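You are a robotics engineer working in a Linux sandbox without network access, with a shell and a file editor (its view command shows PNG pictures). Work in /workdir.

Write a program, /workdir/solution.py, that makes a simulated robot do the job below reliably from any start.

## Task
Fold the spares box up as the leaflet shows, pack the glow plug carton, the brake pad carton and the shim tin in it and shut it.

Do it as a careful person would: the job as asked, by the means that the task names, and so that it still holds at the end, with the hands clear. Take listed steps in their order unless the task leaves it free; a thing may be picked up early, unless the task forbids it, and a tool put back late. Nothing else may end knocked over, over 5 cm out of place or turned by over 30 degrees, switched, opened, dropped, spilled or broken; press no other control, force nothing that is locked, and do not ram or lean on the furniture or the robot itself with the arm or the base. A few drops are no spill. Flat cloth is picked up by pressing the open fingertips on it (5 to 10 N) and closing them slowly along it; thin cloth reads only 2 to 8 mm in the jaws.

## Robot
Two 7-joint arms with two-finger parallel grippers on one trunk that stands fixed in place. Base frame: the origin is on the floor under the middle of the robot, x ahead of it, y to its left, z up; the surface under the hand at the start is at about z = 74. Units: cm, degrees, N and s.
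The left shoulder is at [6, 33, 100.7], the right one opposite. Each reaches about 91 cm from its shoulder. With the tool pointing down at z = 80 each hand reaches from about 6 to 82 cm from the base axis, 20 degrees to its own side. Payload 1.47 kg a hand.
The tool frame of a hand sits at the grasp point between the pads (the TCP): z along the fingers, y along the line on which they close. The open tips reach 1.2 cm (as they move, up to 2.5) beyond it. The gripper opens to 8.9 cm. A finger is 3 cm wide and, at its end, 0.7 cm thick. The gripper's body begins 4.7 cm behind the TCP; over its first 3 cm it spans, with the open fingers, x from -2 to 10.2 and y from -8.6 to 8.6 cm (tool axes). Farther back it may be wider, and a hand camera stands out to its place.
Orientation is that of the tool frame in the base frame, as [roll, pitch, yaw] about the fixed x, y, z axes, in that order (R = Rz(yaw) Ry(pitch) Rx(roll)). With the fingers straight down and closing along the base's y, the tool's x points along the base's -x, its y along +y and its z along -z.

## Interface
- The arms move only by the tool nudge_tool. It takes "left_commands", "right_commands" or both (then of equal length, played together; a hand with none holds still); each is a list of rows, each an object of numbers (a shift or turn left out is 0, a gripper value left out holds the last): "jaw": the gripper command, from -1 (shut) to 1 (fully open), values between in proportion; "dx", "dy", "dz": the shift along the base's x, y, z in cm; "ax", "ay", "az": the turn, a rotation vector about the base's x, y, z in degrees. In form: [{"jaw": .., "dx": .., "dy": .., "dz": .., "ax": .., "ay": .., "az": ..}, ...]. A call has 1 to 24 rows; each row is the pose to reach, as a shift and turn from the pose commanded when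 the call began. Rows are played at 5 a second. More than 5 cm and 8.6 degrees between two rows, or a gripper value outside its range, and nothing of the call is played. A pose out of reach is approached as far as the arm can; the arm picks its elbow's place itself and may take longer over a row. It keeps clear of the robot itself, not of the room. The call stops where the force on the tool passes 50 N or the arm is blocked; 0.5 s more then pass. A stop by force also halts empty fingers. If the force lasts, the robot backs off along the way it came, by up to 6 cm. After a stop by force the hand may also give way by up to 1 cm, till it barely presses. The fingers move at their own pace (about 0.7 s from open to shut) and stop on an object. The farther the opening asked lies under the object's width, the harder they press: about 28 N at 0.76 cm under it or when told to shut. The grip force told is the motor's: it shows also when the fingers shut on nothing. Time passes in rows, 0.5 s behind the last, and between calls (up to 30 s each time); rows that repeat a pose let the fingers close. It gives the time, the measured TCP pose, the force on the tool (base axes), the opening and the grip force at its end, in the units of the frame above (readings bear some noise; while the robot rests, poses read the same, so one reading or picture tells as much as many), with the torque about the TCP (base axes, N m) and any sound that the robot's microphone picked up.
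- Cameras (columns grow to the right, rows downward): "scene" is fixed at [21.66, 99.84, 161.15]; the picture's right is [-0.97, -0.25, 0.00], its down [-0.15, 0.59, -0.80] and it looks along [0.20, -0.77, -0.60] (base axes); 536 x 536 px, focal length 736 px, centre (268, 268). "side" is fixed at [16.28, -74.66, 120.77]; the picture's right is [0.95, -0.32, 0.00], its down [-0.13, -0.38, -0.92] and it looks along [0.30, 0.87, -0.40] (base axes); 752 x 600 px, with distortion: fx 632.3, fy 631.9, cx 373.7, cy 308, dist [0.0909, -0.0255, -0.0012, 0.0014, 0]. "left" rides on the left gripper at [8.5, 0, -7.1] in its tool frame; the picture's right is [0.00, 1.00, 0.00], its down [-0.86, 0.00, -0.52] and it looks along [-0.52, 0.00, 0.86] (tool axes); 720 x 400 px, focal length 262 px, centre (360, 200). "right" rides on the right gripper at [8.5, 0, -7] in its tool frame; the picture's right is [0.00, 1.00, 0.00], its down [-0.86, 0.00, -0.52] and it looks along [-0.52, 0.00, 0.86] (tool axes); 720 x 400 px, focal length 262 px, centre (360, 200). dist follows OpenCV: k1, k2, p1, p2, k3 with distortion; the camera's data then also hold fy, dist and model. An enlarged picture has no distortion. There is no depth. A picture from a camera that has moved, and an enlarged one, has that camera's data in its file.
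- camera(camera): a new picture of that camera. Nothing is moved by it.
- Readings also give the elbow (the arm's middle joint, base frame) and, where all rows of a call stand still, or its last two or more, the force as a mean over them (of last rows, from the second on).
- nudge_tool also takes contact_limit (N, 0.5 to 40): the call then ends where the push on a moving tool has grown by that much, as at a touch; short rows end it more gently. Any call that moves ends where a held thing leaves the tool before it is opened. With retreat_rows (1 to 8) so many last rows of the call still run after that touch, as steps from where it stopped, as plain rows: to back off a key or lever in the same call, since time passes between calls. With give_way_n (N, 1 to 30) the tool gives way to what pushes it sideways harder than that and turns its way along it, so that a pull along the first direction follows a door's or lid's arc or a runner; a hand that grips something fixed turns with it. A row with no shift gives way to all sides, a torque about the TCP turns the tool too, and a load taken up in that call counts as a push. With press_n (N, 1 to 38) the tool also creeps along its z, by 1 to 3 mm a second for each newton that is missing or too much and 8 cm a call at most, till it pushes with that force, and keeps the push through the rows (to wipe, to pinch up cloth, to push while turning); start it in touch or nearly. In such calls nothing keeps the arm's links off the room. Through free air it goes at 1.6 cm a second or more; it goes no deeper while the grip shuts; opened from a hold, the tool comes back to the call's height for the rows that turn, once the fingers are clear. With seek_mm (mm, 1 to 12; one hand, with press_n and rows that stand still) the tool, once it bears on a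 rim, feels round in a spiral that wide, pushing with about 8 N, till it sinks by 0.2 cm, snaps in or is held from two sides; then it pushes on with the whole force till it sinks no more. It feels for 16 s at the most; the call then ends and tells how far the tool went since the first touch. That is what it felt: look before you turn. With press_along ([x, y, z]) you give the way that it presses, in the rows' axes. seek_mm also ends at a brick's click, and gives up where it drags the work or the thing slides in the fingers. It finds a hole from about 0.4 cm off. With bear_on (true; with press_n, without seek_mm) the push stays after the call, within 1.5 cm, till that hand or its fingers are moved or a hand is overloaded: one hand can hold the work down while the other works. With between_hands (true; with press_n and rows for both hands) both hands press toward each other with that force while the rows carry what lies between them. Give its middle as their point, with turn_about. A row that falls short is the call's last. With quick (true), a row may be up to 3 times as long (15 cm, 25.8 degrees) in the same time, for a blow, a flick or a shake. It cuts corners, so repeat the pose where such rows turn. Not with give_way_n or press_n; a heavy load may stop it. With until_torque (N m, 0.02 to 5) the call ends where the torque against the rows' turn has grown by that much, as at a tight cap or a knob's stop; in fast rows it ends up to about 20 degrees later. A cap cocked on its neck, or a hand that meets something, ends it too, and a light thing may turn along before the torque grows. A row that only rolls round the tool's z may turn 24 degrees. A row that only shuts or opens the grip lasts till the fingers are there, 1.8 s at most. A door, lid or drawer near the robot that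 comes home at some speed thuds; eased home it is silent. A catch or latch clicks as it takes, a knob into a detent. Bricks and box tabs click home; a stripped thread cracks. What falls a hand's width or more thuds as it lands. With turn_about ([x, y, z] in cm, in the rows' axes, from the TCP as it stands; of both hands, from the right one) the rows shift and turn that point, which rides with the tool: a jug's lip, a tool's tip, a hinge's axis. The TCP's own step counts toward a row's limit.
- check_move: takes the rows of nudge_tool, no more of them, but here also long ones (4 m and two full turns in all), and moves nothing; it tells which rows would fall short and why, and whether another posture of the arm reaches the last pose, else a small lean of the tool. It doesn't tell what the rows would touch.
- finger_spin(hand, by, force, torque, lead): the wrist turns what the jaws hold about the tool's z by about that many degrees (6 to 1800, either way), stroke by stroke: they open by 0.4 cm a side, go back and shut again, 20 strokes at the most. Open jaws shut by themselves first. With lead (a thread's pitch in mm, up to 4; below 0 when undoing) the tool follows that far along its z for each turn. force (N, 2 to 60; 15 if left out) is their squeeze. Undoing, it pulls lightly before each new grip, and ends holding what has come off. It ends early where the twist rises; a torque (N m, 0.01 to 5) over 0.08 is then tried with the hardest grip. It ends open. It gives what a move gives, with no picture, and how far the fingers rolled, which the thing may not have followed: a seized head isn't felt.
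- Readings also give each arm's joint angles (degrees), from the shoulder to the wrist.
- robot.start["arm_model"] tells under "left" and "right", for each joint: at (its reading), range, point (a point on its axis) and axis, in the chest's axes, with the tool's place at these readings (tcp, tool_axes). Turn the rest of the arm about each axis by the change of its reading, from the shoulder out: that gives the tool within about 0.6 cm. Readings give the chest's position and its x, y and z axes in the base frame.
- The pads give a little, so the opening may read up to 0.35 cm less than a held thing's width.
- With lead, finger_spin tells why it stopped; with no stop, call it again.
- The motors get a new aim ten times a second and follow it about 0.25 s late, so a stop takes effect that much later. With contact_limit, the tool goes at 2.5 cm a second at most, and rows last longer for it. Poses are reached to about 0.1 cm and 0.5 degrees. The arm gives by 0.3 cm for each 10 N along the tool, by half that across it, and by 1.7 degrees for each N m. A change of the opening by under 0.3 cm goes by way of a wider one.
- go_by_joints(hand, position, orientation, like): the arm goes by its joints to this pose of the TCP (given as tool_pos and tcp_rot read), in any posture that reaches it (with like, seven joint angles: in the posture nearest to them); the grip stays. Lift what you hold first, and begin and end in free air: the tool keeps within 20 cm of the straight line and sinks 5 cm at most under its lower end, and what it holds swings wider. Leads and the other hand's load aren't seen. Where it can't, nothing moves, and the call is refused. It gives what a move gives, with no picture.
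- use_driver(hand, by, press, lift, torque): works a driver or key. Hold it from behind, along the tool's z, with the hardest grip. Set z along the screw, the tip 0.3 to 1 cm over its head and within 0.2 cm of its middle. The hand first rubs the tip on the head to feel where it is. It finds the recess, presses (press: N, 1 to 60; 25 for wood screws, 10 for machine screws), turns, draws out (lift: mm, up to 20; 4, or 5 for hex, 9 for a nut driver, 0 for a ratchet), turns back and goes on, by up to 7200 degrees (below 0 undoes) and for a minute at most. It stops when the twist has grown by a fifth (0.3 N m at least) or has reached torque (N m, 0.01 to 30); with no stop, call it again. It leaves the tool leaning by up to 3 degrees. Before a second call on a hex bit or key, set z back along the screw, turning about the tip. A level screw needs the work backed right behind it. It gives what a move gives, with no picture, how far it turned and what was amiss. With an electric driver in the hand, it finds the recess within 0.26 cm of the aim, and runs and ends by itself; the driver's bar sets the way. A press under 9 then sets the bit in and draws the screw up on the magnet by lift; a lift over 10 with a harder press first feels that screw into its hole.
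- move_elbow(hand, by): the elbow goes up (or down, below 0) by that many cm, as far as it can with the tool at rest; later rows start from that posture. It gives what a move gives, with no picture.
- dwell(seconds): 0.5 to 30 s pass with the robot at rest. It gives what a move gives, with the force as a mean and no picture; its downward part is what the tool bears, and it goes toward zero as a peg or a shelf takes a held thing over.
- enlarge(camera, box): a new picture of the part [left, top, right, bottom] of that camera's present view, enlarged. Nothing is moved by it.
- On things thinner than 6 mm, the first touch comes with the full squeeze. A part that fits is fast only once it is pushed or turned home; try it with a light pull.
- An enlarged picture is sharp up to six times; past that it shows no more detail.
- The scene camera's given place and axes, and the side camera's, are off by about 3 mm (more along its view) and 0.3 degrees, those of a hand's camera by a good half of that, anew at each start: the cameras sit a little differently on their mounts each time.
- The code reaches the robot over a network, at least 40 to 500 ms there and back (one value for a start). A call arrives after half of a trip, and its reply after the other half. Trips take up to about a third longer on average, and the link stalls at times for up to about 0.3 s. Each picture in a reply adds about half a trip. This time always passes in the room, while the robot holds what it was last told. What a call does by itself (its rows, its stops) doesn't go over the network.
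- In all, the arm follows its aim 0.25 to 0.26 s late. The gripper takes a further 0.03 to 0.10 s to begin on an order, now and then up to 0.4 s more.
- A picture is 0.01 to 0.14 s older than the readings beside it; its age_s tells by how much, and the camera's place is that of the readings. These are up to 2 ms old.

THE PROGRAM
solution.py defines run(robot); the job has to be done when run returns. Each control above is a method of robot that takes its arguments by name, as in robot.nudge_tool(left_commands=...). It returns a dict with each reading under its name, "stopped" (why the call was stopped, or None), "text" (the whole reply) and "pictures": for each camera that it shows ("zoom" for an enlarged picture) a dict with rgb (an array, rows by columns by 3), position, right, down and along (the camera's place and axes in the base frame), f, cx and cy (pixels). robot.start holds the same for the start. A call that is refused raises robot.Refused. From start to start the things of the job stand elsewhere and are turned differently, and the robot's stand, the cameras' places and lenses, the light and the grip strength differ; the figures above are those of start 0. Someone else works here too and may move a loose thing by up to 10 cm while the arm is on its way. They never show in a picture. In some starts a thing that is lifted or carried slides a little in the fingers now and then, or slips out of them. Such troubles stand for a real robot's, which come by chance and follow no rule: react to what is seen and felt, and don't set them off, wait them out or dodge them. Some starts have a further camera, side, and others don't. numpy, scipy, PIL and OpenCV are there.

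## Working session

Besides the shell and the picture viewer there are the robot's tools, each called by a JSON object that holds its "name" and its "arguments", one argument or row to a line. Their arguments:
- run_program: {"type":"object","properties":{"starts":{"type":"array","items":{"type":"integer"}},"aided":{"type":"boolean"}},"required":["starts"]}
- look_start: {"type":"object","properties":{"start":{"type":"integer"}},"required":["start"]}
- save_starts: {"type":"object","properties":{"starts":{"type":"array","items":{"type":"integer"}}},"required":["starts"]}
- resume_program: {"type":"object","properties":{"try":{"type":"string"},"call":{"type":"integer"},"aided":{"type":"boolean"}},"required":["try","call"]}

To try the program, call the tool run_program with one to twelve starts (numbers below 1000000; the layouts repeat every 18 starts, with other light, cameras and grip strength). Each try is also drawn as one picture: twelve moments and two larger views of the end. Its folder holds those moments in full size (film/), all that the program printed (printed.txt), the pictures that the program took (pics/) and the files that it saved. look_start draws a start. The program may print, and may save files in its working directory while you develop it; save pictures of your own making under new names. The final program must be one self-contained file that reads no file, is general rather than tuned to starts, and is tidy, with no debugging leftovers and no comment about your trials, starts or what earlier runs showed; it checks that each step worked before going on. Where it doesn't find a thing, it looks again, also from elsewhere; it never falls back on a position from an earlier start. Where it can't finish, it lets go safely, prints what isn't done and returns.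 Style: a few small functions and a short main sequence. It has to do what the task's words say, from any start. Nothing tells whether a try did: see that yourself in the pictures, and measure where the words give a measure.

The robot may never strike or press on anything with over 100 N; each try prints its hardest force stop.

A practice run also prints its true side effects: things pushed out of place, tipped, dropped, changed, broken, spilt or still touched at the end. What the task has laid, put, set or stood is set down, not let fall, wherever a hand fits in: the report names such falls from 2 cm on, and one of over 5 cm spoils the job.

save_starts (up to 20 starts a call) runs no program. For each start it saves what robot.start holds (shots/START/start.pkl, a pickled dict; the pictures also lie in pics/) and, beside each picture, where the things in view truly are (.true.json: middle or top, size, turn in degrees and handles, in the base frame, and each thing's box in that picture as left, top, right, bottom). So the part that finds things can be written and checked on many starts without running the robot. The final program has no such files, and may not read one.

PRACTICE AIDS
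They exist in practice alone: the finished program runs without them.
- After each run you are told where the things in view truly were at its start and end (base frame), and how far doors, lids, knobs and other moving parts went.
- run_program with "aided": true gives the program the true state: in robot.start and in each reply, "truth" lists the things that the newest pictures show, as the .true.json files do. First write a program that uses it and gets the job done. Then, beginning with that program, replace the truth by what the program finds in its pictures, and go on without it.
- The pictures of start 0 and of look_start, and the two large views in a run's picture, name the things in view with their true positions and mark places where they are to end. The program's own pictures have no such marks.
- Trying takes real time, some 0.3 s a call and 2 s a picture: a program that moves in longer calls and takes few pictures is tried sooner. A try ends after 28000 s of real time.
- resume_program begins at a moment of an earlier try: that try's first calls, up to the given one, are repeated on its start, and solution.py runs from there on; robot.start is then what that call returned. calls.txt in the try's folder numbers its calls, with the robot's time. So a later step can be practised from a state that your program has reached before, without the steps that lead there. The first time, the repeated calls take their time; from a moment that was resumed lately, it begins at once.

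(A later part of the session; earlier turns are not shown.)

```bash
cd /workdir; cat src/5_tray.py src/8_main.py dev.py
```

```text
# ---------------------------------------------------------------- folding the tray

STANDS = 80
FRONT_FOLDS = {"front": range(0, 95, 15), "top": (0, 50, 90)}, {"inner": range(0, 95, 15)}
FINGER = np.array([(1.55, 0), (1.55, -0.65), (0.8, -1.3), (-0.8, -1.3), (-1.55, -0.65), (-1.55, 0)])


def clear_spot(box, h):
    """The place along a side wall at which the finger has most room beside the blank."""
    def room(u):
        return min(room_at(box.point((u, SIDE[h] * 13.5, 0)), box.spares), 2.2)

    return max((2, 0.5, 3.5, -1, -2.5), key=room)


def release(arms, box):
    if box.holder:
        arms.lift_off(box.holder)
    box.holder = None


def hold_down(arms, box, h, u=None):
    """Pin the base to the table with this hand, at `u` or else across from the clear spot on the other side; gives that."""
    s, worker = SIDE[h], OTHER[h]
    release(arms, box)

    def holder(w):
        return box.at((spot - 1 if u is None else u, s * 2.6, w), s * 90, (0, s * 33))

    for _ in range(3):
        spot = clear_spot(box, worker)
        arms.travel({h: holder(7), worker: box.at((6, -s * 14, 9), -s * 180, gap=OPEN)}, over=11)
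        moved = box.look()
        track_spares(box)
        if moved < 0.8:
            break
    spot = clear_spot(box, worker)
    arms.move(h, holder(2.3))
    arms.move(h, holder(0.3), contact_limit=4, step=0.4)
    arms.press(h, 19, bear_on=True)
    for _ in range(2):
        arms.press(h, 32, shifted(arms.pose[h], arms.force(h) * [0.04, 0.055, 0]), bear_on=True)
    if arms.force(h)[2] < 20 or box.look() > 1.2:
        raise Failed("the base is not held down")
    box.holder = h
    return spot


def lift_edge(arms, box, h, crease, out, length, yaw, angle, push, first):
    """Push on the cut edge of a flat panel and lift it by friction. True if the edge came along."""
    out, way = np.array(out, float), box.way(out)

    def beside(w):
        return box.at(crease + out * (length + 0.55) + UP * w, yaw, off=-0.65 * out)

    arms.travel({h: beside(2.5)})
    arms.move(h, beside(0.7))
    arms.move(h, beside(-0.4), contact_limit=4, step=0.2)
    arms.unsure.discard(h)
    arms.nudge(h, -0.12 * UP)
    arms.move(h, shifted(arms.pose[h], -way * (0.55 + first / 30)), step=0.15)
    for _ in range(4):
        missing = first - arms.force(h) @ way
        if missing > 1.5:
            arms.nudge(h, -way * min(0.6, missing / 16), step=0.15)
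    lag = arms.measured(h)[0] - arms.pose[h][:3]
    give = lag @ way
    start = shifted(arms.pose[h], way * give + UP * lag[2])

    def arc(a, load=1):
        sunk = load * give * np.interp(a, [0, 20], [1, push / first])
        return shifted(start, way * ((length - sunk) * cos(a) - length) + UP * (length - load * push * 0.028) * sin(a))

    arms.move(h, *[arc(a) for a in (0, 1, 2, 4, *np.linspace(6, angle, 15))])
    came = np.linalg.norm(arms.force(h)) > 0.35 * push
    free = shifted(arc(angle, 0), 0.3 * UP)
    arms.move(h, shifted(free, way * 0.6), shifted(free, way * (length * (1 - cos(angle)) + 1.2)), step=1)
    return came


def overfold_side(arms, box, h, u, angle):
    """Go under a side wall's raised edge and fold it far over, so that it springs back to upright."""
    s = SIDE[h]

    def at(x, w, lean=15):
        return box.at((u, s * (7.65 + x), w), s * 180, (0, s * lean), off=(0, -0.65 * s, 0))

    def arc(a):
        return at(3.5 * cos(a) + 0.15 * sin(a), 0.15 + 3.5 * sin(a) - 0.15 * cos(a), np.interp(a, [20, 60], [10, 15]))

    arms.move(h, at(5.2, 3.5, 10), at(5.2, 0.4, 10), at(4, 0.4, 10), *[arc(a) for a in np.linspace(20, angle, 12)], arc(angle))
    for _ in range(2):
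        if np.linalg.norm(arms.force(h)) < 25:
            arms.nudge(h, arc(angle)[:3] - arms.measured(h)[0])
    arms.wait(12)
    arms.move(h, *[at(3.5 * cos(a) + 0.4, 3.5 * sin(a) + 0.4) for a in np.arange(angle - 10, 80, -15)], at(2.2, 3.8), at(2.5, 7))


def look_over_side(arms, box, h):
    arms.travel({h: box.lookout(h, 0, 5.5, 27, 180)}, over=12)
    box.look(HANDS, {h + " side": range(0, 100, 10)})


def raise_side(arms, box, h, u):
    s, side = SIDE[h], h + " side"
    for angle in (150, 153, 156, 158):
        if box.state[side] > 12 or lift_edge(arms, box, h, (u, s * 7.65, 0), (0, s, 0), 4.35, s * 180, 48, 17, 17):
            arms.travel({h: box.at((u, s * 13.5, 3.5), s * 180)}, over=0 if box.state[side] <= 12 else 10)
            overfold_side(arms, box, h, u, angle)
        look_over_side(arms, box, h)
        if box.state[side] > STANDS + 2:
            return
    raise Failed(f"the {side} does not stand")


def pinch_ear(arms, box, h, end, angle):
    """Sweep an ear round with one pad and pinch it against its side wall, so that it springs back to square."""
    s = SIDE[h]
    finger = FINGER * [1, s]

    def at(a, gap=None, w=1.4, clear=0):
        along, behind = np.array([end * cos(a), -s * sin(a)]), np.array([end * sin(a), s * cos(a)])
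        weight = np.exp(-4 * finger @ behind)
        touch = weight @ finger / weight.sum()
        pad = (6.8 * end, 7.65 * s) + along * (3.6 - touch @ along) + behind * (0.15 + clear - (finger @ behind).min())
        gap = gap or 7.85 - s * pad[1]
        return box.at((pad[0], pad[1] + s * gap / 2, w), s * 180, gap=gap)

    arms.travel({h: at(0, 5.5, 7, 2)}, over=9)
    sweep = [at(a, 5.5, np.interp(a, [80, 115], [2.3, 1.4])) for a in np.linspace(0, 115, 12)]
    arms.move(h, at(0, 5.5, 2.3, 2), *sweep)
    arms.move(h, at(120, 4.6), at(125, 3.9), *[at(a) for a in np.linspace(130, angle, 4)])
    arms.wait(1)
    arms.move(h, at(130, 4), at(110, 5.5), at(95, 5.5), at(80, 5.5), at(75, 5.5, 7))


def ear_angle(box, view, ear):
    """The angle at which the ear's upper cut edge shows as a dark line on the card."""
    a, b = PANELS[ear][2][1:3]
    line, k = np.linspace(a, b, 12)[3:], list(PANELS).index(ear)

    def darkness(angle):
        R, t = (part[k] for part in panel_frames({**box.state, ear: angle}))
        white = pick(view.white, view.project((line + np.array([-0.45, 0, 0.45])[:, None, None] * UP) @ R.T + t))
        return (np.minimum(white[0], white[2]) - white[1]).mean()

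    return max(range(0, 130, 2), key=darkness)


def fold_ears(arms, box, h):
    ears = {h + " back ear": 1, h + " front ear": -1}
    for angle in (163, 166, 168):
        for ear, end in ears.items():
            if box.state[ear] < STANDS:
                pinch_ear(arms, box, h, end, angle)
                box.state[ear] = 90
        look_over_side(arms, box, h)
        box.state.update({ear: ear_angle(box, box.views[HANDS.index(h)], ear) for ear in ears})
        if min(box.state[ear] for ear in ears) >= STANDS:
            return
    raise Failed(f"the {h} ears do not stay in")


def stand_front(arms, box, h):
    """Go under the raised inner wall with the finger's narrow side and push the front wall upright."""
    def at(u, w, lean):
        return box.at((u, 0, w), SIDE[h] * 180, (-lean, 0), off=(1.55, 0, 0))

    arms.travel({h: at(-17.3, 4.5, 6)}, over=7)
    arms.move(h, at(-17.3, 0.45, 6))
    arms.move(h, at(-15, 0.45, 6), at(-13.3, 0.55, 8), at(-12.4, 0.6, 8), at(-11.6, 1.2, 10), at(-10.7, 1.9, 12),
              at(-9.3, 2.7, 12), at(-8, 3.2, 10), at(-6.9, 3.4, 8), step=0.4)
    arms.wait(5)
    arms.move(h, at(-9, 3.6, 10), at(-13, 5, 15))


def roll_front(arms, box, h):
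    """Roll the inner wall over the ears and down into the tray."""
    def at(u, w):
        return box.at((u, 0, w), SIDE[h] * 90, (-15, 0), off=(0.65, 0, 0))

    arms.move(h, at(-13.5, 5))
    arms.move(h, at(-10.5, 5.2), at(-7.5, 6.1), at(-6, 6.4), at(-4.6, 6.1), at(-3.3, 5), at(-3.1, 3.8), at(-3.3, 2.7), step=0.4)
    arms.wait(5)
    arms.move(h, at(-3.5, 5), at(-5, 7), at(-8, 8.5))


def pinch_front(arms, box, h):
    """Gather the front and inner walls between the jaws and close them. True if they have come together."""
    def at(u, w, lean, gap):
        return box.at((u, 0, w), SIDE[h] * 90, (-lean, 0), gap, (-gap / 2, 0, 0))

    arms.move(h, at(-11.5, 8.5, 22, 6), at(-11.5, 2.6, 22, 6))
    arms.move(h, at(-9.5, 2.9, 22, 6), at(-8.3, 3.5, 24, 6), at(-7.1, 3.9, 26, 6), at(-7.1, 3.9, 27, 4), at(-7.1, 3.2, 18, 3.6),
              at(-7.2, 2.3, 8, 3), at(-7.2, 1.8, 0, 2.2), step=0.4)
    arms.move(h, at(-7.25, 1.9, 0, 1.4), *[at(-6.8, 2, 0, 0)] * 3, step=0.4)
    for _ in range(6):
        if arms.width(h) > 1.5:
            arms.nudge(h, 0.15 * UP)
    together = 0.8 < arms.width(h) < 1.5
    arms.jaw(h, 3)
    arms.move(h, at(-8.3, 8, 0, 3))
    return together


def press_front(arms, box, h):
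    """Press on the front wall's top, which drives the tabs into their slots."""
    arms.travel({h: box.at((-6.75, 0, 6), SIDE[h] * 90)}, over=9)
    arms.move(h, box.at((-6.75, 0, 4), SIDE[h] * 90), contact_limit=4, step=0.3)
    arms.press(h, 24, rows=8)
    arms.lift_off(h)


def lock_front(arms, box, h):
    for _ in range(4):
        if box.state["front"] < 25:
            if box.state["inner"] < 10:
                lift_edge(arms, box, h, (-11.8, 0, 0), (-1, 0, 0), 4.47, SIDE[h] * 90, 70, 19, 10)
                box.look(HANDS, {"inner": range(0, 50, 10)})
            if box.state["inner"] < 10:
                continue
            stand_front(arms, box, h)
        else:
            arms.travel({h: box.at((-15, 0, 5), SIDE[h] * 90, (-15, 0))}, over=12)
        roll_front(arms, box, h)
        arms.clicks = 0
        if pinch_front(arms, box, h):
            press_front(arms, box, h)
        if arms.clicks:
            box.state.update(front=90, top=90, inner=90)
            box.locked = True
            return
        arms.travel({h: box.lookout(h, -8, 6, 28)}, over=12)
        box.look(HANDS, *FRONT_FOLDS)
    raise Failed("the front wall is not locked")



def fold_tray(arms, box):
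    """Side walls up, ears in, front wall up, over and locked. One hand always pins the base."""
    front = box.front_hand()
    for h in (front, OTHER[front]):
        if box.state[h + " side"] < STANDS:
            raise_side(arms, box, h, hold_down(arms, box, OTHER[h]))
    if min(box.state[f"{OTHER[front]} {end} ear"] for end in ("front", "back")) < STANDS:
        if box.holder != front:
            hold_down(arms, box, front, 1)
        fold_ears(arms, box, OTHER[front])
    if not box.locked:
        hold_down(arms, box, OTHER[front], 3.4)
        fold_ears(arms, box, front)
        lock_front(arms, box, front)
    release(arms, box)


# ---------------------------------------------------------------- the job
# Each step comes with the creases to look at anew if it has to be taken up again.

STEPS = (
    ("find the blank", find_blank, None),
    ("fold the tray", fold_tray, (*[{h + " side": range(0, 100, 10)} for h in HANDS], *FRONT_FOLDS)),
    ("raise the back wall", raise_back, (LID_FOLDS,)),
    ("pack the spares", pack, (LID_FOLDS,)),
    ("bring the box round", bring_round, (LID_FOLDS,)),
    ("shut the lid", shut, (LID_FOLDS, *TAB_FOLDS)),
)


def attempt(arms, box, step, folds):
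    """Take a step; after a mishap let go, look at the box and go on from what is seen. True if the step is done."""
    for again in range(4):
        try:
            if again:
                box.holder = None
                arms.let_go()
                if folds:
                    box.survey(*folds)
            step(arms, box)
            return True
        except (Failed, arms.robot.Refused) as mishap:
            print("Mishap:", mishap)
    return False


def stand_back(arms, box):
    arms.let_go()
    arms.travel({h: park(box, h) for h in HANDS}, over=24)


def run(robot):
    arms = Arms(robot)
    box = Box(arms)
    undone = list(itertools.dropwhile(lambda step: attempt(arms, box, *step[1:]), STEPS))
    attempt(arms, box, stand_back, None)
    print("Not done: " + ", ".join(name for name, _, _ in undone) if undone else "The box is packed and shut.")

# ======== development wrapper ========
import sys, pickle, time, traceback
np.set_printoptions(precision=2, suppress=True, linewidth=200)
SHORT={'left side':'LS','right side':'RS','left front ear':'LF','right front ear':'RF','left back ear':'LB','right back ear':'RB','front wall':'FW','wall top':'WT','inner wall':'IW','back wall':'BW','lid':'LID','left lid wing':'LW','right lid wing':'RW','lid flap':'FL'}
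MINE={'left side':'LS','right side':'RS','left front ear':'LF','right front ear':'RF','left back ear':'LB','right back ear':'RB','front':'FW','top':'WT','inner':'IW','back':'BW','lid':'LID','left wing':'LW','right wing':'RW','flap':'FL'}
class DEV: T={}; last={}; box=None; n=0; looks=0; log=open('log.txt','w'); lastbox=None; pics=[]; t=0
def L(*a,show=False):
    print(*a,file=DEV.log,flush=True)
    if show: print(*a)
def where():
    f=sys._getframe(2); names=[]
    while f:
        if f.f_code.co_name not in ('play','move','nudge','jaw','press','lift_off','travel','call','wait','both','_call','_play','<lambda>','<listcomp>','attempt','_look','survey'): names.append(f'{f.f_code.co_name}:{f.f_lineno}')
        f=f.f_back
    return names[0]
def truth_note(r):
    for t in r.get('truth',[]): DEV.T[t['name']]=t
    now={v:DEV.T['spares box '+k]['now'] for k,v in SHORT.items() if 'spares box '+k in DEV.T}
    ch={k:v for k,v in now.items() if abs(v-DEV.last.get(k,0))>1.4}; DEV.last.update(ch)
    s=' '.join(f'{k}={v:.0f}' for k,v in ch.items())
    b=DEV.T.get('spares box')
    if b:
        k=(b['centre'][0],b['centre'][1],b['yaw']+90,b['tilt'])
        if DEV.lastbox is None or np.abs(np.subtract(k,DEV.lastbox)*[1,1,.15,.15]).max()>0.19: s+=f' box{k}'; DEV.lastbox=k
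    return s
class Spy:
    def __init__(s,robot): s.r=robot; s.start=robot.start; s.Refused=robot.Refused; truth_note(robot.start)
    def __getattr__(s,name):
        def f(**k):
            DEV.n+=1; r=getattr(s.r,name)(**k); DEV.t=r.get('time_s',DEV.t)
            if name=='camera':
                for t in r.get('truth',[]): DEV.T[t['name']]=t
            return r
        return f
_play=Arms.play
def play_(s,ways,step=4.0,*a,**k):
    gap=99; far=0
    for row in s.rows(ways,step):
        P={**s.pose,**dict(zip(ways,row))}
        gap=min(gap,room_between(*map(balls,P.values()))); far=max(far,*[stretch(h,P[h]) for h in ways])
    DEV.warn=(f' GAP{gap:.1f}' if gap<0.5 else '')+(f' FAR{far:.0f}' if far>69 else '')
    return _play(s,ways,step,*a,**k)
Arms.play=play_
_call=Arms.call
def call_(s,name,**k):
    w=where() if False else None
    _call(s,name,**k); r=s.reading; B=DEV.box; out=[]
    f=sys._getframe(1)
    while f.f_code.co_name in ('play','play_','move','nudge','jaw','press','lift_off','travel','wait','both','survey'): f=f.f_back
    for h in HANDS:
        F=B.local(s.force(h)+B.point((0,0,0)))
        if h+'_commands' in k or (np.linalg.norm(F)>2.5 and F[2]<25):
            p,R=s.measured(h); t=B.local(p+R[:,2]*tip_length(s.width(h)))
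            out.append(f'{h[0]}({t[0]:.1f},{t[1]:.1f},{t[2]:.1f})'+(f'F({F[0]:.0f},{F[1]:.0f},{F[2]:.0f})' if np.linalg.norm(F)>2 else '')+(f'w{s.width(h):.2f}' if abs(s.width(h)-s.pose[h][6])>0.15 else ''))
    extra=[l[:150] for l in r['text'].split('\n') if 'heard' in l or 'short by' in l or 'blocked' in l]
    st=r['stopped'] or ''
    L(DEV.n,f'{f.f_code.co_name}',*out,truth_note(r),getattr(DEV,'warn',''),('STOP:'+st[11:75]) if st else '',*extra); DEV.warn=''
Arms.call=call_
_view=Box.view
def view_(s,camera,picture=None):
    picture=picture or s.arms.robot.camera(camera=camera)['pictures'][camera]
    v=_view(s,camera,picture); v.rec=(camera,picture,[x for h in HANDS if h!=camera for x in s.arms.spheres(h)]); DEV.pics.append(v.rec); return v
Box.view=view_
def compare(s,names):
    b=DEV.T.get('spares box'); S=s.state
    now={v:DEV.T['spares box '+k]['now'] for k,v in SHORT.items() if 'spares box '+k in DEV.T}
    e=f"err({S['x']-b['centre'][0]:.2f},{S['y']-b['centre'][1]:.2f},{S['turn']-b['yaw']-90:.1f})" if b else f"at({S['x']:.1f},{S['y']:.1f},{S['turn']:.0f})"
    return e+' '+' '.join(f"{MINE[k]}={S[k]:.0f}"+(f"/{now[MINE[k]]:.0f}" if MINE[k] in now else '') for k in names)
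_look=Box.look
def look_(s,cameras=HANDS,*folds):
    before=dict(s.state); DEV.pics=[]; t0=time.process_time(); DEV.looks+=1
    try: return _look(s,cameras,*folds)
    finally:
        pickle.dump(dict(pics=DEV.pics,before=before,after=s.state,folds=folds,fix=s.fix,grey=s.grey,truth=dict(DEV.T)),open(f'look{DEV.looks:02d}.pkl','wb'))
        L(DEV.n,f'LOOK{DEV.looks}',compare(s,[k for c in folds for k in c]),'agree',[round(float(agreement([v],s.state)),2) for v in s.views],f'{time.process_time()-t0:.1f}s')
Box.look=look_
_init=Box.__init__
def init_(s,arms): _init(s,arms); DEV.box=s
Box.__init__=init_
def spy(name,after):
    g=globals()[name]
    def f(*a,**k):
        r=g(*a,**k); after(r,*a); return r
    globals()[name]=f
def item_err(name,p):
    t=DEV.T.get(name)
    return f"{name[:4]}"+(f" err({p[0]-t['centre'][0]:.2f},{p[1]-t['centre'][1]:.2f},{nearest(p[2]-t['yaw'],0,180):.0f})" if t else f'{p}')
spy('find_blank',lambda r,a,b:L(DEV.n,'BLANK',compare(b,[]),f"z{b.state['z']:.2f}",b.fix['left'],b.fix['right']))
spy('ear_angle',lambda r,b,v,e:L('  ear',e,r))
spy('track_spares',lambda r,b:L('  spares',*[item_err(n,p) for n,p in b.spares.items()]))
spy('spot_spare',lambda r,V,n,p,w:w<20 and (L('  spot',r is not None and item_err(n,r)),pickle.dump(dict(pics=[v.rec for v in V],fix=DEV.box.fix,grey=DEV.box.grey,name=n,near=p,truth=dict(DEV.T)),open(f'spot{DEV.n:03d}.pkl','wb'))))
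spy('plan_grasp',lambda r,*a:L('  plan',r))
def mark(name):
    g=globals()[name]
    def f(*a,**k):
        pickle.dump(dict(state=DEV.box.state,fix=DEV.box.fix,grey=DEV.box.grey,spares=DEV.box.spares,pose=DEV.box.arms.pose,unsure=DEV.box.arms.unsure,holder=DEV.box.holder,locked=DEV.box.locked),open(f'mark{DEV.n:03d}_{name}.pkl','wb'))
        L(f'== {name} {[x for x in a if isinstance(x,(str,int,float))]} call {DEV.n} t={DEV.t}'); return g(*a,**k)
    globals()[name]=f
for _n in ('hold_down','raise_side','fold_ears','lock_front','raise_back','pack','pack_spare','bring_round','crease_wings','lower_lid','tuck_flap','press_lid'): mark(_n)
STEPS=tuple((n,globals()[f.__name__],x) for n,f,x in STEPS)
_print=print
def print(*a,**k):
    _print(*a,**k)
    if not k and a and str(a[0]).startswith(('Mishap','Not done','The box')): _print(DEV.n,'!!',*a,file=DEV.log,flush=True)
def restore(robot,d):
    arms=Arms(robot); box=Box(arms); box.state=d['state']; box.fix={k:np.array(v) for k,v in d['fix'].items()}
    box.grey={k:np.array(v,np.float32) for k,v in d['grey'].items()}; box.spares={k:np.array(v) for k,v in d['spares'].items()}
    arms.pose={k:np.array(v) for k,v in d['pose'].items()}; arms.unsure=set(d['unsure']); box.holder=d['holder']; box.locked=d['locked']; return arms,box
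_run=run
def run(robot):
    t0=time.time()
    try: (globals().get('experiment') or _run)(Spy(robot))
    except Exception: L(traceback.format_exc()[-700:],show=True)
    L(f'END real {time.time()-t0:.0f}s',' '.join(f'{k}={v:.0f}' for k,v in DEV.last.items()),show=True)
```

```bash
cd /workdir; cat src/6_lid.py src/7_pack.py; cat brief.sh build.sh tmp/ed.py
```

```text
# ---------------------------------------------------------------- the back wall and the lid

LID_FOLDS = {"back": range(0, 91, 15), "lid": range(0, 91, 10)}
TAB_FOLDS = {"left wing": range(0, 91, 15)}, {"right wing": range(0, 91, 15)}, {"flap": range(0, 91, 15)}


def lid_axes(back, lid):
    """The middle of the lid's crease, the way along the lid, and the way out of its inner face."""
    e = back + lid
    return np.array([7.15 + 4.3 * cos(back), 0, 0.15 + 4.3 * sin(back)]), np.array([cos(e), 0, sin(e)]), np.array([-sin(e), 0, cos(e)])


def pinch_front_wall(arms, h, pose):
    if arms.move(h, pose, contact_limit=8, step=0.5) or not 0.7 < arms.jaw(h, 0) < 1.3:
        raise Failed("the front wall is not in the jaws")


def raise_back(arms, box):
    """Lift the tray by its front wall, put a finger under the lid, set the tray down and fold the back wall up."""
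    h = min(HANDS, key=lambda k: stretch(k, box.at((16, SIDE[k] * 9, 4), 0, (0, SIDE[k] * 50))))
    s, grip = SIDE[h], OTHER[h]
    if box.state["back"] > 30:
        return

    def pinch(w, gap):
        return box.at((-6.8, -s * 3.3, w), -s * 90, (0, -s * 31), gap)

    def under(v, w=3.6):
        return box.at((16, s * v, w), s * 90, (0, s * 50))

    def behind(back, lid, along, v, yaw, lean):
        crease, a, n = lid_axes(back, lid)
        return box.at(crease + a * along - n * 1.45 + (0, s * v, 0), s * yaw, (lean[0], s * lean[1]))

    for _ in range(3):
        arms.travel({grip: pinch(8, 3), h: under(18, 8)}, over=11)
        if box.look() < 0.8:
            break
    pinch_front_wall(arms, grip, pinch(2, 3))
    if arms.move(grip, pinch(8.5, 0), step=1.5, carrying=True):
        raise Failed("the tray slipped from the jaws")
    arms.move(h, under(16), under(9.3), step=2)
    arms.move(grip, pinch(2, 0), step=1)
    way = [behind(35, 0, 6, 9.3, 90, (0, 50)), behind(60, 0, 6, 9.3, 90, (0, 50)), behind(86, 0, 6.5, 9.3, 135, (5, 48)),
           behind(90, 20, 7.5, 7, 180, (10, 45)), behind(90, 42, 8, 5.5, 180, (15, 42))]
    arms.move(h, *way, step=0.8)
    arms.wait(6)
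    arms.move(h, *way[3:1:-1], behind(45, 12, 6, 9.3, 90, (0, 50)), behind(35, 12, 6, 16, 90, (0, 50)), step=1.5)
    arms.move(h, box.at((6, s * 24, 16), s * 90, (0, s * 31)))
    arms.jaw(grip, 3)
    arms.move(grip, pinch(8, 3))
    box.state.update(back=44, lid=25)
    box.survey(LID_FOLDS)
    if box.state["back"] < 30:
        raise Failed("the back wall is not up")


def handy_place(box):
    """A place on the blank's own strip of table where both hands get round the box best."""
    def cost(state):
        def away(h, u, v):
            return np.linalg.norm((spin(UP * state["turn"]) @ (u, v, 0))[:2] + (state["x"] - 6, state["y"] - 33 * SIDE[h]))

        far, near = max(away(h, 27, 34 * SIDE[h]) for h in HANDS), min(away(h, -22, 0) for h in HANDS)
        moved = np.hypot(state["x"] - box.state["x"], state["y"] - box.state["y"])
        return max(far - 65, 0) + max(20 - near, 0) + 0.4 * moved + 0.01 * abs(state["turn"] - box.state["turn"])

    return min(({**box.state, **dict(zip("xy", box.point((u, 0, 0)))), "turn": turn}
                for u in range(-7, 5) for turn in range(-20, 21, 2)), key=cost)


def bring_round(arms, box):
    """Slide the box by its front wall to where both hands can work on the lid."""
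    here, there, h = box.state, handy_place(box), box.front_hand()
    if np.hypot(there["x"] - here["x"], there["y"] - here["y"]) < 2.5 and abs(there["turn"] - here["turn"]) < 7:
        return
    arms.travel({h: box.at((-6.8, 0, 7), SIDE[h] * 90, gap=3), OTHER[h]: park(box, OTHER[h])}, over=22)
    pinch_front_wall(arms, h, box.at((-6.8, 0, 2.5), SIDE[h] * 90, gap=3))
    way = []
    for share in np.linspace(0, 1, 7):
        box.state = {**here, **{k: here[k] + share * (there[k] - here[k]) for k in PLACE}}
        way.append(box.at((-6.8, 0, 2.5), SIDE[h] * 90))
    arms.move(h, *way, step=1)
    arms.jaw(h, 3)
    arms.lift_off(h, 5)
    box.survey(LID_FOLDS)


def crease_wings(arms, box):
    """Pinch both wings and bend each in. They spring half way back, and will later press on the side walls."""
    crease, a, n = lid_axes(box.state["back"], box.state["lid"])

    def at(h, angle, gap, off=0):
        side = np.array([0, SIDE[h], 0])
        out = side * cos(angle) + n * sin(angle)
        rise = a * cos(35) + out * sin(35)
        return box.aimed(crease + side * 7.2 + a * 8 + out * 2.2 + rise * off, rise, -out, gap, SIDE[h] * (90 + angle))

    arms.travel({h: at(h, box.state[h + " wing"], 5, 7) for h in HANDS}, over=22)
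    arms.play({h: [at(h, box.state[h + " wing"], 5), at(h, box.state[h + " wing"], 5)] for h in HANDS}, step=2)
    arms.play({h: [at(h, box.state[h + " wing"], 0)] for h in HANDS})
    if all(0.12 < arms.width(h) < 0.7 for h in HANDS):
        for h in HANDS:
            arms.move(h, *[at(h, t, 0) for t in (*np.linspace(box.state[h + " wing"], 100, 14), 100, 100, *np.linspace(100, 55, 7))])
            box.state[h + " wing"] = 55
    for off in (0, 7):
        arms.play({h: [at(h, box.state[h + " wing"], 2, off)] for h in HANDS})


def lower_lid(arms, box):
    """Take the lid's edges in the open jaws from both sides, squeeze the wings and lead them in between the side walls."""
    def both(*stages, **options):
        def at(h, back, lid, v, along, tilt=35, off=0):
            crease, a, n = lid_axes(back, lid)
            side, camera, top = np.array([0, SIDE[h], 0]), np.array([cos(tilt), 0, -sin(tilt)]), np.array([sin(tilt), 0, cos(tilt)])
            upper = crease + a * along - n * (0.15 + 1.55 * abs(camera @ n) + off) + side * (v - 2.12)
            return box.aimed(upper - 1.06 * (top - side), top + side, camera, 3, SIDE[h] * 180)

        arms.play({h: [at(h, *stage) for stage in stages] for h in HANDS}, **options)

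    rest = box.state["back"], box.state["lid"]
    tilt = np.clip(90 - sum(rest), 10, 30)
    arms.travel({h: box.at((12, SIDE[h] * 17, 14), SIDE[h] * 180, (0, SIDE[h] * 40), 3) for h in HANDS}, over=18)
    both((*rest, 15, 11, tilt, 2), (*rest, 8.6, 11, tilt, 2))
    both(*[stage for stage in ((62, 28, 8.6, 10.5, 25), (78, 32, 8.6, 9.7)) if sum(stage[:2]) > sum(rest)], (86, 36, 8.5, 9), step=0.7)
    box.state.update({"back": 80, "lid": 42})
    box.look(HANDS, {"back": (70, 80, 90), "lid": (35, 45)})
    both((86, 36, 8.5, 9), (86, 36, 6.8, 9), (91, 45, 6.8, 9), (91, 55, 6.8, 9), *[(91, 64, 6.8, 9)] * 2, (91, 64, 8, 9), step=0.5)
    both((91, 64, 11, 9, 35, 4), step=1)
    box.state.update({"back": 90, "lid": 61, "left wing": 88, "right wing": 88})


def flap_point(slope, flap, r):
    """The point of the flap's outer face `r` from its crease, with the lid `slope` degrees ajar."""
    b = flap - slope
    return np.array([7.15 - 13.35 * cos(slope) - r * cos(b) - 0.15 * sin(b), 0, 4.45 + 13.35 * sin(slope) - r * sin(b) + 0.15 * cos(b)])


def tuck_flap(arms, box, h):
    """With the other hand behind the box, crease the flap, then lead it in behind the front wall with the lid."""
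    s, backer = SIDE[h], OTHER[h]
    slope = 180 - box.state["back"] - box.state["lid"]

    def behind(u, w):
        return box.at((u, -s * 0.6, w), -s * 90, (0, -s * 20))

    def on_edge(slope, flap, lean, push):
        return box.at(flap_point(slope, flap, 3.55) + (push, 0, 0), s * 90, (lean, 0), off=(0.65, 0, 0.9))

    def round_corner(slope, flap, r, gap, off=0):
        return box.at(flap_point(slope, flap, r), s * 90, (-40, 0), gap, (-gap / 2, 0, -off))

    def on_lid(slope, lean, up=0):
        return box.at((7.15 - 11.1 * cos(slope), 0, 4.58 + 11.1 * sin(slope) + up), s * 90, (-lean, 0), 2.7, (1.35, 0, 0))

    arms.travel({backer: behind(10.5, 9), h: on_edge(slope, 0, 15, -3)}, over=19)
    arms.move(backer, behind(10, 2.2), behind(8.65, 2.2), step=1.5)
    if box.state["flap"] < 35:
        arms.move(h, on_edge(slope, 0, 15, -1), on_edge(slope, 0, 15, 0), step=0.5)
        arms.move(h, *[on_edge(slope - sunk, flap, lean, 0.4) for sunk, flap, lean in
                       ((1, 12, 15), (2, 25, 15), (2, 45, 10), (2, 70, 0), (2, 90, -5))], step=0.3)
        arms.move(h, shifted(arms.pose[h], box.way((-3, 0, 0.5))), shifted(arms.pose[h], box.way((-6, 0, 3))), step=1)
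        box.look(HANDS, {"lid": range(50, 71, 5), "flap": range(0, 91, 15)})
        slope = 180 - box.state["back"] - box.state["lid"]
    arms.move(h, round_corner(slope, 40, 2.3, 4.7, 2.5))
    arms.move(h, *[round_corner(slope, flap, 2.3, 4.7) for flap in (40, 60, 80, 100)], step=0.5)
    arms.move(h, *[round_corner(slope - 2, 100, 2.3, gap) for gap in (4, 3.3, 2.7, 2.7)], step=0.5)
    arms.move(h, round_corner(22, 110, 2.2, 2.7), round_corner(17, 110, 2.1, 2.7), round_corner(11.5, 110, 2.1, 2.7),
              on_lid(11, 38), on_lid(8.5, 28), on_lid(5.5, 18), on_lid(3.5, 11), step=0.3)
    arms.play({h: [on_lid(3.5, 11, 5)] * 2, backer: [behind(10, 2.2), behind(10, 9)]})
    box.state.update(back=89, lid=87, flap=90)


def press_lid(arms, box, h):
    """Press the lid flush, with a fingertip that also covers the front wall. Gives the height at which it stopped."""
    s = SIDE[h]
    arms.travel({h: box.at((-5.6, 0, 7), s * 180), OTHER[h]: box.lookout(OTHER[h], 4, 14, 30)}, over=11)
    arms.move(h, box.at((-5.6, 0, 4), s * 180), contact_limit=12, step=0.3)
    height = box.local(arms.measured(h)[0])[2] - tip_length(0)
    arms.lift_off(h)
    return height



def shut(arms, box):
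    """Do what the lid, its wings and its flap still need, till it is seen to stay shut."""
    pressed = False
    for _ in range(9):
        slope, wing = 180 - box.state["back"] - box.state["lid"], min(box.state[h + " wing"] for h in HANDS)
        if slope > 45 and wing < 35:
            crease_wings(arms, box)
        elif slope > 45:
            lower_lid(arms, box)
        elif wing < 70 or slope < 12 and box.state["flap"] < 70:
            raise Failed("a wing or the flap is outside")
        elif slope > 12:
            tuck_flap(arms, box, box.front_hand())
        elif not pressed:
            pressed = press_lid(arms, box, box.front_hand()) < 5
        else:
            return
        box.survey(LID_FOLDS, *TAB_FOLDS)
    raise Failed("the lid does not stay shut")


# ---------------------------------------------------------------- the spares
# A spare's place is (x, y, turn of its long side).

SPARES = {"glow plug carton": (5.2, 3.2), "brake pad carton": (5.6, 3.6), "shim tin": (4.1, 4.1)}
HUES = {"glow plug carton": (0, 22, 0.12), "brake pad carton": (-150, 28, 0.09), "shim tin": (137, 28, 0.2)}
SLOTS = {"glow plug carton": ((-1.5, -4), (-2.4, -3.3)), "brake pad carton": ((-1.3, 4), (-2.3, 3.3)), "shim tin": ((3.2, 0),)}
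HEIGHT = 1.8
OVER_WALL = 5.25


def painted(view, name):
    """The pixels that have this spare's colour."""
    hue, spread, least = HUES[name]
    colour = view.hue - view.grey
    strength = colour @ np.array([cos(hue), sin(hue)], np.float32)
    return ((strength > least) & (strength > cos(spread) * np.linalg.norm(colour, axis=2)) & (view.rgb.max(2) > 35)).astype(np.uint8)


def footprint(name, place):
    """Points round the foot of a spare."""
    if name == "shim tin":
        outline = [(cos(a), sin(a), 0) for a in range(0, 360, 20)]
    else:
        outline = [(x, y, 0) for x in (-1, -0.5, 0, 0.5, 1) for y in (-1, 0, 1) if 1 in (abs(x), abs(y))]
    return np.multiply(outline, (*SPARES[name], 0)) / 2 @ spin(UP * place[2]).T + (place[0], place[1], TABLE)


def room_at(points, spares):
    """How near these points come to these spares, seen from above; below zero if they lie over one."""
    room = 99
    for name, place in spares.items():
        off = abs((np.atleast_2d(points)[:, :2] - place[:2]) @ spin(UP * place[2])[:2, :2])
        corner = SPARES[name][0] / 2 if name == "shim tin" else 0
        off += corner - np.divide(SPARES[name], 2)
        room = min(room, (np.linalg.norm(np.maximum(off, 0), axis=1) + np.minimum(off.max(1), 0)).min() - corner)
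    return room


def patches(view, name):
    """The rough places of the patches that have this spare's colour and size."""
    mask = cv2.morphologyEx(painted(view, name), cv2.MORPH_OPEN, np.ones((2, 2)))
    size = int(1.3 * view.f / (view.eye[2] - TABLE))
    for contour in cv2.findContours(cv2.morphologyEx(mask, cv2.MORPH_CLOSE, np.ones((size, size))), cv2.RETR_EXTERNAL,
                                    cv2.CHAIN_APPROX_NONE)[0]:
        flat = view.on_level(contour[:, 0], TABLE + 1.3)[:, :2].astype(np.float32)
        middle, sides, turn = cv2.minAreaRect(flat)
        if 4.5 < cv2.contourArea(cv2.convexHull(flat)) < 45 and 1.5 < min(sides) and max(sides) < 9.5:
            yield np.array([*middle, turn if sides[0] > sides[1] else turn + 90])


def fit_spare(view, name, place):
    """Fit the spare's shape to what differs from the ground around it. Also gives the share of it that is in sight."""
    def shape(place, grow=0):
        foot = footprint(name, place)
        foot += grow * unit(foot - foot.mean(0))
        hull = cv2.convexHull(view.project(np.r_[foot, foot + HEIGHT * UP]).astype(np.float32))
        mask = cv2.fillConvexPoly(np.zeros(view.tint.shape, np.uint8), np.round(hull * 16).astype(np.int32), 1, cv2.LINE_8, 4)
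        return mask > 0, cv2.contourArea(hull)

    def climb(place):
        for size in (0.6, 0.3, 0.15, 0.07):
            steps = np.r_[np.zeros((1, 3)), np.diag([size, size, 20 * size]), -np.diag([size, size, 20 * size])]
            for _ in range(3):
                place = max(place + steps, key=cover)
        return place

    def cover(place):
        return score[shape(place)[0]].sum()

    ring = shape(place, 2.5)[0] & ~shape(place, 1)[0] & (view.clear > 0)
    ground = np.median(view.hue[ring], axis=0) if ring.any() else view.grey
    score = np.clip(np.linalg.norm(view.hue - ground, axis=2) / 0.06 - 2, -1, 0.5) * view.clear
    for other in SPARES:
        score[painted(view, other) > 0] = 1 if other == name else -1
    place = max((climb(place + (0, 0, turn)) for turn in ((0,) if name == "shim tin" else (0, 60, 120))), key=cover)
    mask, area = shape(place)
    return place, (score[mask] > 0).sum() / area


def spot_spare(views, name, near, within):
    """The spare's place, from the view that shows it best; None if none shows it within that distance of `near`."""
    seen = [(np.hypot(*(place - near)[:2]), place, view) for view in views for place in patches(view, name)]
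    nearest_off = min((off for off, _, _ in seen), default=99)
    fits = [(*fit_spare(view, name, place), view) for off, place, view in seen if off < min(within, nearest_off + 4)]
    best = max(fits, key=lambda f: min(f[1], 0.85) - np.linalg.norm(f[2].eye - (*f[0][:2], TABLE)) / 200, default=(None, 0))
    return best[0] if best[1] > 0.3 else None


def track_spares(box):
    """Note where the box's last pictures show the spares."""
    for name in SPARES:
        place = spot_spare(box.views, name, box.point((0, 0, 0)), 42)
        if place is not None:
            box.spares[name] = place


def search_spare(arms, box, name):
    """Look for a spare with the scene camera, and from above the table all round the box."""
    for u, v in itertools.product((0, -14, 14), (-20, 20)):
        h = "left" if v > 0 else "right"
        arms.travel({h: box.lookout(h, u, abs(v), 36, 180 if u > 0 else 90), OTHER[h]: park(box, OTHER[h])}, over=24)
        place = spot_spare([box.view(h), box.view("scene")], name, box.point((0, 0, 0)), 42)
        if place is not None:
            box.spares[name] = place
            return
    raise Failed(f"the {name} was not found")


# ---------------------------------------------------------------- packing

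def packed(box, place):
    u, v, _ = box.local(np.array([*place[:2], TABLE]))
    return abs(u) < 5.5 and abs(v) < 6.3


def park(box, h):
    y = SIDE[h] * max(40, SIDE[h] * box.state["y"] + 28)
    return np.array([35, y, TABLE + 28, 135 * SIDE[h], 0, 0, OPEN])


def grasp_pose(place, height, yaw, gap, lean):
    """The fingertips' lowest edge `height` above the table at this place, the hand leaning about their line of closing."""
    tilt = spin(UP * yaw) @ (0, lean, 0)
    tip = np.array([*place[:2], TABLE + height + 1.55 * abs(sin(lean))])
    return np.array([*(tip + spin(tilt) @ UP * tip_length(gap)), yaw, *tilt[:2], gap])


def crowding(box, h, poses):
    """A cost for how near these hand poses come to the box, the other spares and the end of the arm's reach."""
    card = np.pad(card_points(box.state), ((0, 0), (0, 1)))
    hand = np.concatenate([balls(pose) for pose in poses])
    low = hand[hand[:, 2] - hand[:, 3] < TABLE + HEIGHT + 0.6]
    room = min(room_between(hand, card), room_at(low, box.spares) - 0.7 if len(low) else 9)
    return 9 * max(0.8 - room, 0) + 3 * max(max(stretch(h, pose) for pose in poses) - 67, 0)


def plan_grasp(box, h, name, place):
    """The way to take a spare with most room and least lean: across which of its sides, the yaw and the lean."""
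    def cost(plan):
        k, yaw, lean = plan
        poses = [grasp_pose(place, height, yaw, SPARES[name][k] + 2.2, lean) for height in (0.35, 4, 8, 12)]
        return crowding(box, h, poses) + abs(lean) / 5 + k + abs(yaw - 110 * SIDE[h]) / 100

    turns = [(0, a) for a in range(0, 180, 15)] if name == "shim tin" else [(0, place[2] + 90), (1, place[2])]
    yaws = [(k, nearest(yaw + flip, 150 * SIDE[h])) for k, yaw in turns for flip in (0, 180)]
    return min(((k, yaw, lean) for k, yaw in yaws if 20 < SIDE[h] * yaw < 270 for lean in range(-24, 25, 8)), key=cost)


def plan_carry(box, h, name, k, lean):
    """The poses that take a held spare over the wall to a free place in the tray, and the one that sets it down there."""
    start, width, turn = box.arms.pose[h], SPARES[name][k], box.state["turn"]

    def over(u, v, height, gap=width):
        return grasp_pose(box.point((u, v, 0)), height + 0.35, turn + 90 * SIDE[h], gap, lean)

    def slot_cost(slot):
        foot = footprint(name, (*box.point((*slot, 0))[:2], turn + 90 * k))
        room = min(room_at(foot, box.spares), *(6.3 - abs(box.local(foot)[:, :2]).max(0)))
        fingers = crowding(box, h, [over(*slot, 1.5, width + 0.9)])
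        return 20 * max(0.3 - room, 0) + fingers / 3 + np.hypot(*np.subtract(slot, SLOTS[name][k]))

    def way_cost(way):
        poses = [pose for a, b in zip(way, way[1:]) for pose in np.linspace(a, b, 7)]
        return crowding(box, h, poses) + np.linalg.norm(np.diff(np.array(way)[:, :3], axis=0), axis=1).sum() / 20

    u, v = min([SLOTS[name][k], *itertools.product(np.arange(-3.5, 4.6), np.arange(-4.5, 4.6))], key=slot_cost)
    lifted = shifted(start, UP * OVER_WALL, width)
    u0, v0, _ = box.local(start[:3])
    ways = [[lifted, over(u, v, OVER_WALL)]]
    for out in (0, 4, 8):
        aside = np.sign(v0) * out
        ways.append([lifted, shifted(lifted, box.way((0, aside, 0))), shifted(lifted, box.way((min(u, u0) - u0, aside, 0))),
                     over(u, v, OVER_WALL)])
    return [shifted(pose, gap=0) for pose in (*min(ways, key=way_cost), over(u, v, -0.4))]


def pack_spare(arms, box, name):
    """Take one spare from the table and set it down in the tray. Its place is unknown till it is seen again."""
    place = box.spares.pop(name)
    h = "left" if box.local(np.array([*place[:2], TABLE]))[1] > 0 else "right"
    arms.travel({OTHER[h]: park(box, OTHER[h])}, over=24)
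    for _ in range(4):
        k, yaw, lean = plan_grasp(box, h, name, place)
        width, before = SPARES[name][k], place
        arms.travel({h: grasp_pose(place, 6, yaw, width + 2.2, lean)}, over=24)
        place = spot_spare([box.view(h)], name, before, 14)
        if place is None or packed(box, place):
            return
        if np.hypot(*(place - before)[:2]) < 1.5:
            break
    yaw = yaw if name == "shim tin" else nearest(place[2] + 90 - 90 * k, yaw, 180)
    arms.move(h, grasp_pose(place, 2.6, yaw, width + 2.2, lean))
    if not arms.move(h, grasp_pose(place, 0.35, yaw, width + 2.2, lean), contact_limit=6, step=0.5):
        if abs(arms.jaw(h, 0) - width) < 0.5:
            *way, down = plan_carry(box, h, name, k, lean)
            if not arms.move(h, *way, step=2.5, carrying=True) and arms.width(h) > width - 1:
                arms.move(h, down, contact_limit=4, step=0.5, carrying=True)
        arms.jaw(h, min(arms.width(h) + 0.9, OPEN))
    arms.lift_off(h, 8)


def pack(arms, box):
    """Pack one spare after the other, till all three have been seen in the tray."""
    for _ in range(10):
        track_spares(box)
        todo = [name for name in SPARES if name not in box.spares or not packed(box, box.spares[name])]
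        if not todo:
            return
        if todo[0] not in box.spares:
            search_spare(arms, box, todo[0])
        if not packed(box, box.spares[todo[0]]):
            pack_spare(arms, box, todo[0])
        box.survey(LID_FOLDS)
    raise Failed("not all is packed")
#!/bin/bash
# brief.sh RUNPREFIX : one-screen digest per start
for d in runs/$1*; do echo "#### $d"; grep -E "^==|!!|passed its limit|blocked|short by|Error|END" $d/log.txt | sed -E 's/^== ([a-z_]+) \[(.*)\] call ([0-9]+).*/\1@\3/' | cut -c1-170 | awk '/@[0-9]+$/{printf "%s ",$0; n=1; next}{if(n)print ""; n=0; print}END{print ""}'; done
#!/bin/bash
cd /workdir; cat src/*.py > solution.py
[ "$1" = dev ] && cat dev.py >> solution.py
[ -n "$2" ] && cat $2 >> solution.py
python3 -m py_compile solution.py
def sub(path, old, new):
    path='/workdir/'+path
    s=open(path).read(); assert old in s, (path, old[:60]); open(path,'w').write(s.replace(old,new,1))
def between(path, a, b, new):
    path='/workdir/'+path
    s=open(path).read(); i=s.index(a); j=s.index(b,i) if b else len(s); open(path,'w').write(s[:i]+new+s[j:])
```

```bash
cd /workdir; ls shots shots/1 shots/1/pics; ls runs | tail -12; nproc
```

```text
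shots:
0
1
10
11
12
13
14
15
16
17
18
19
2
28
3
35
4
5
53
6
7
8
9

shots/1:
pics
start.pkl

shots/1/pics:
000_left.json
000_left.png
000_left.true.json
000_right.json
000_right.png
000_right.true.json
000_scene.json
000_scene.png
000_scene.true.json
000_side.json
000_side.png
000_side.true.json
043_start0
045_start0
046_start1
046_start10
046_start11
046_start17
047_start0
047_start1
047_start10
047_start13
047_start17
047_start8
2
```

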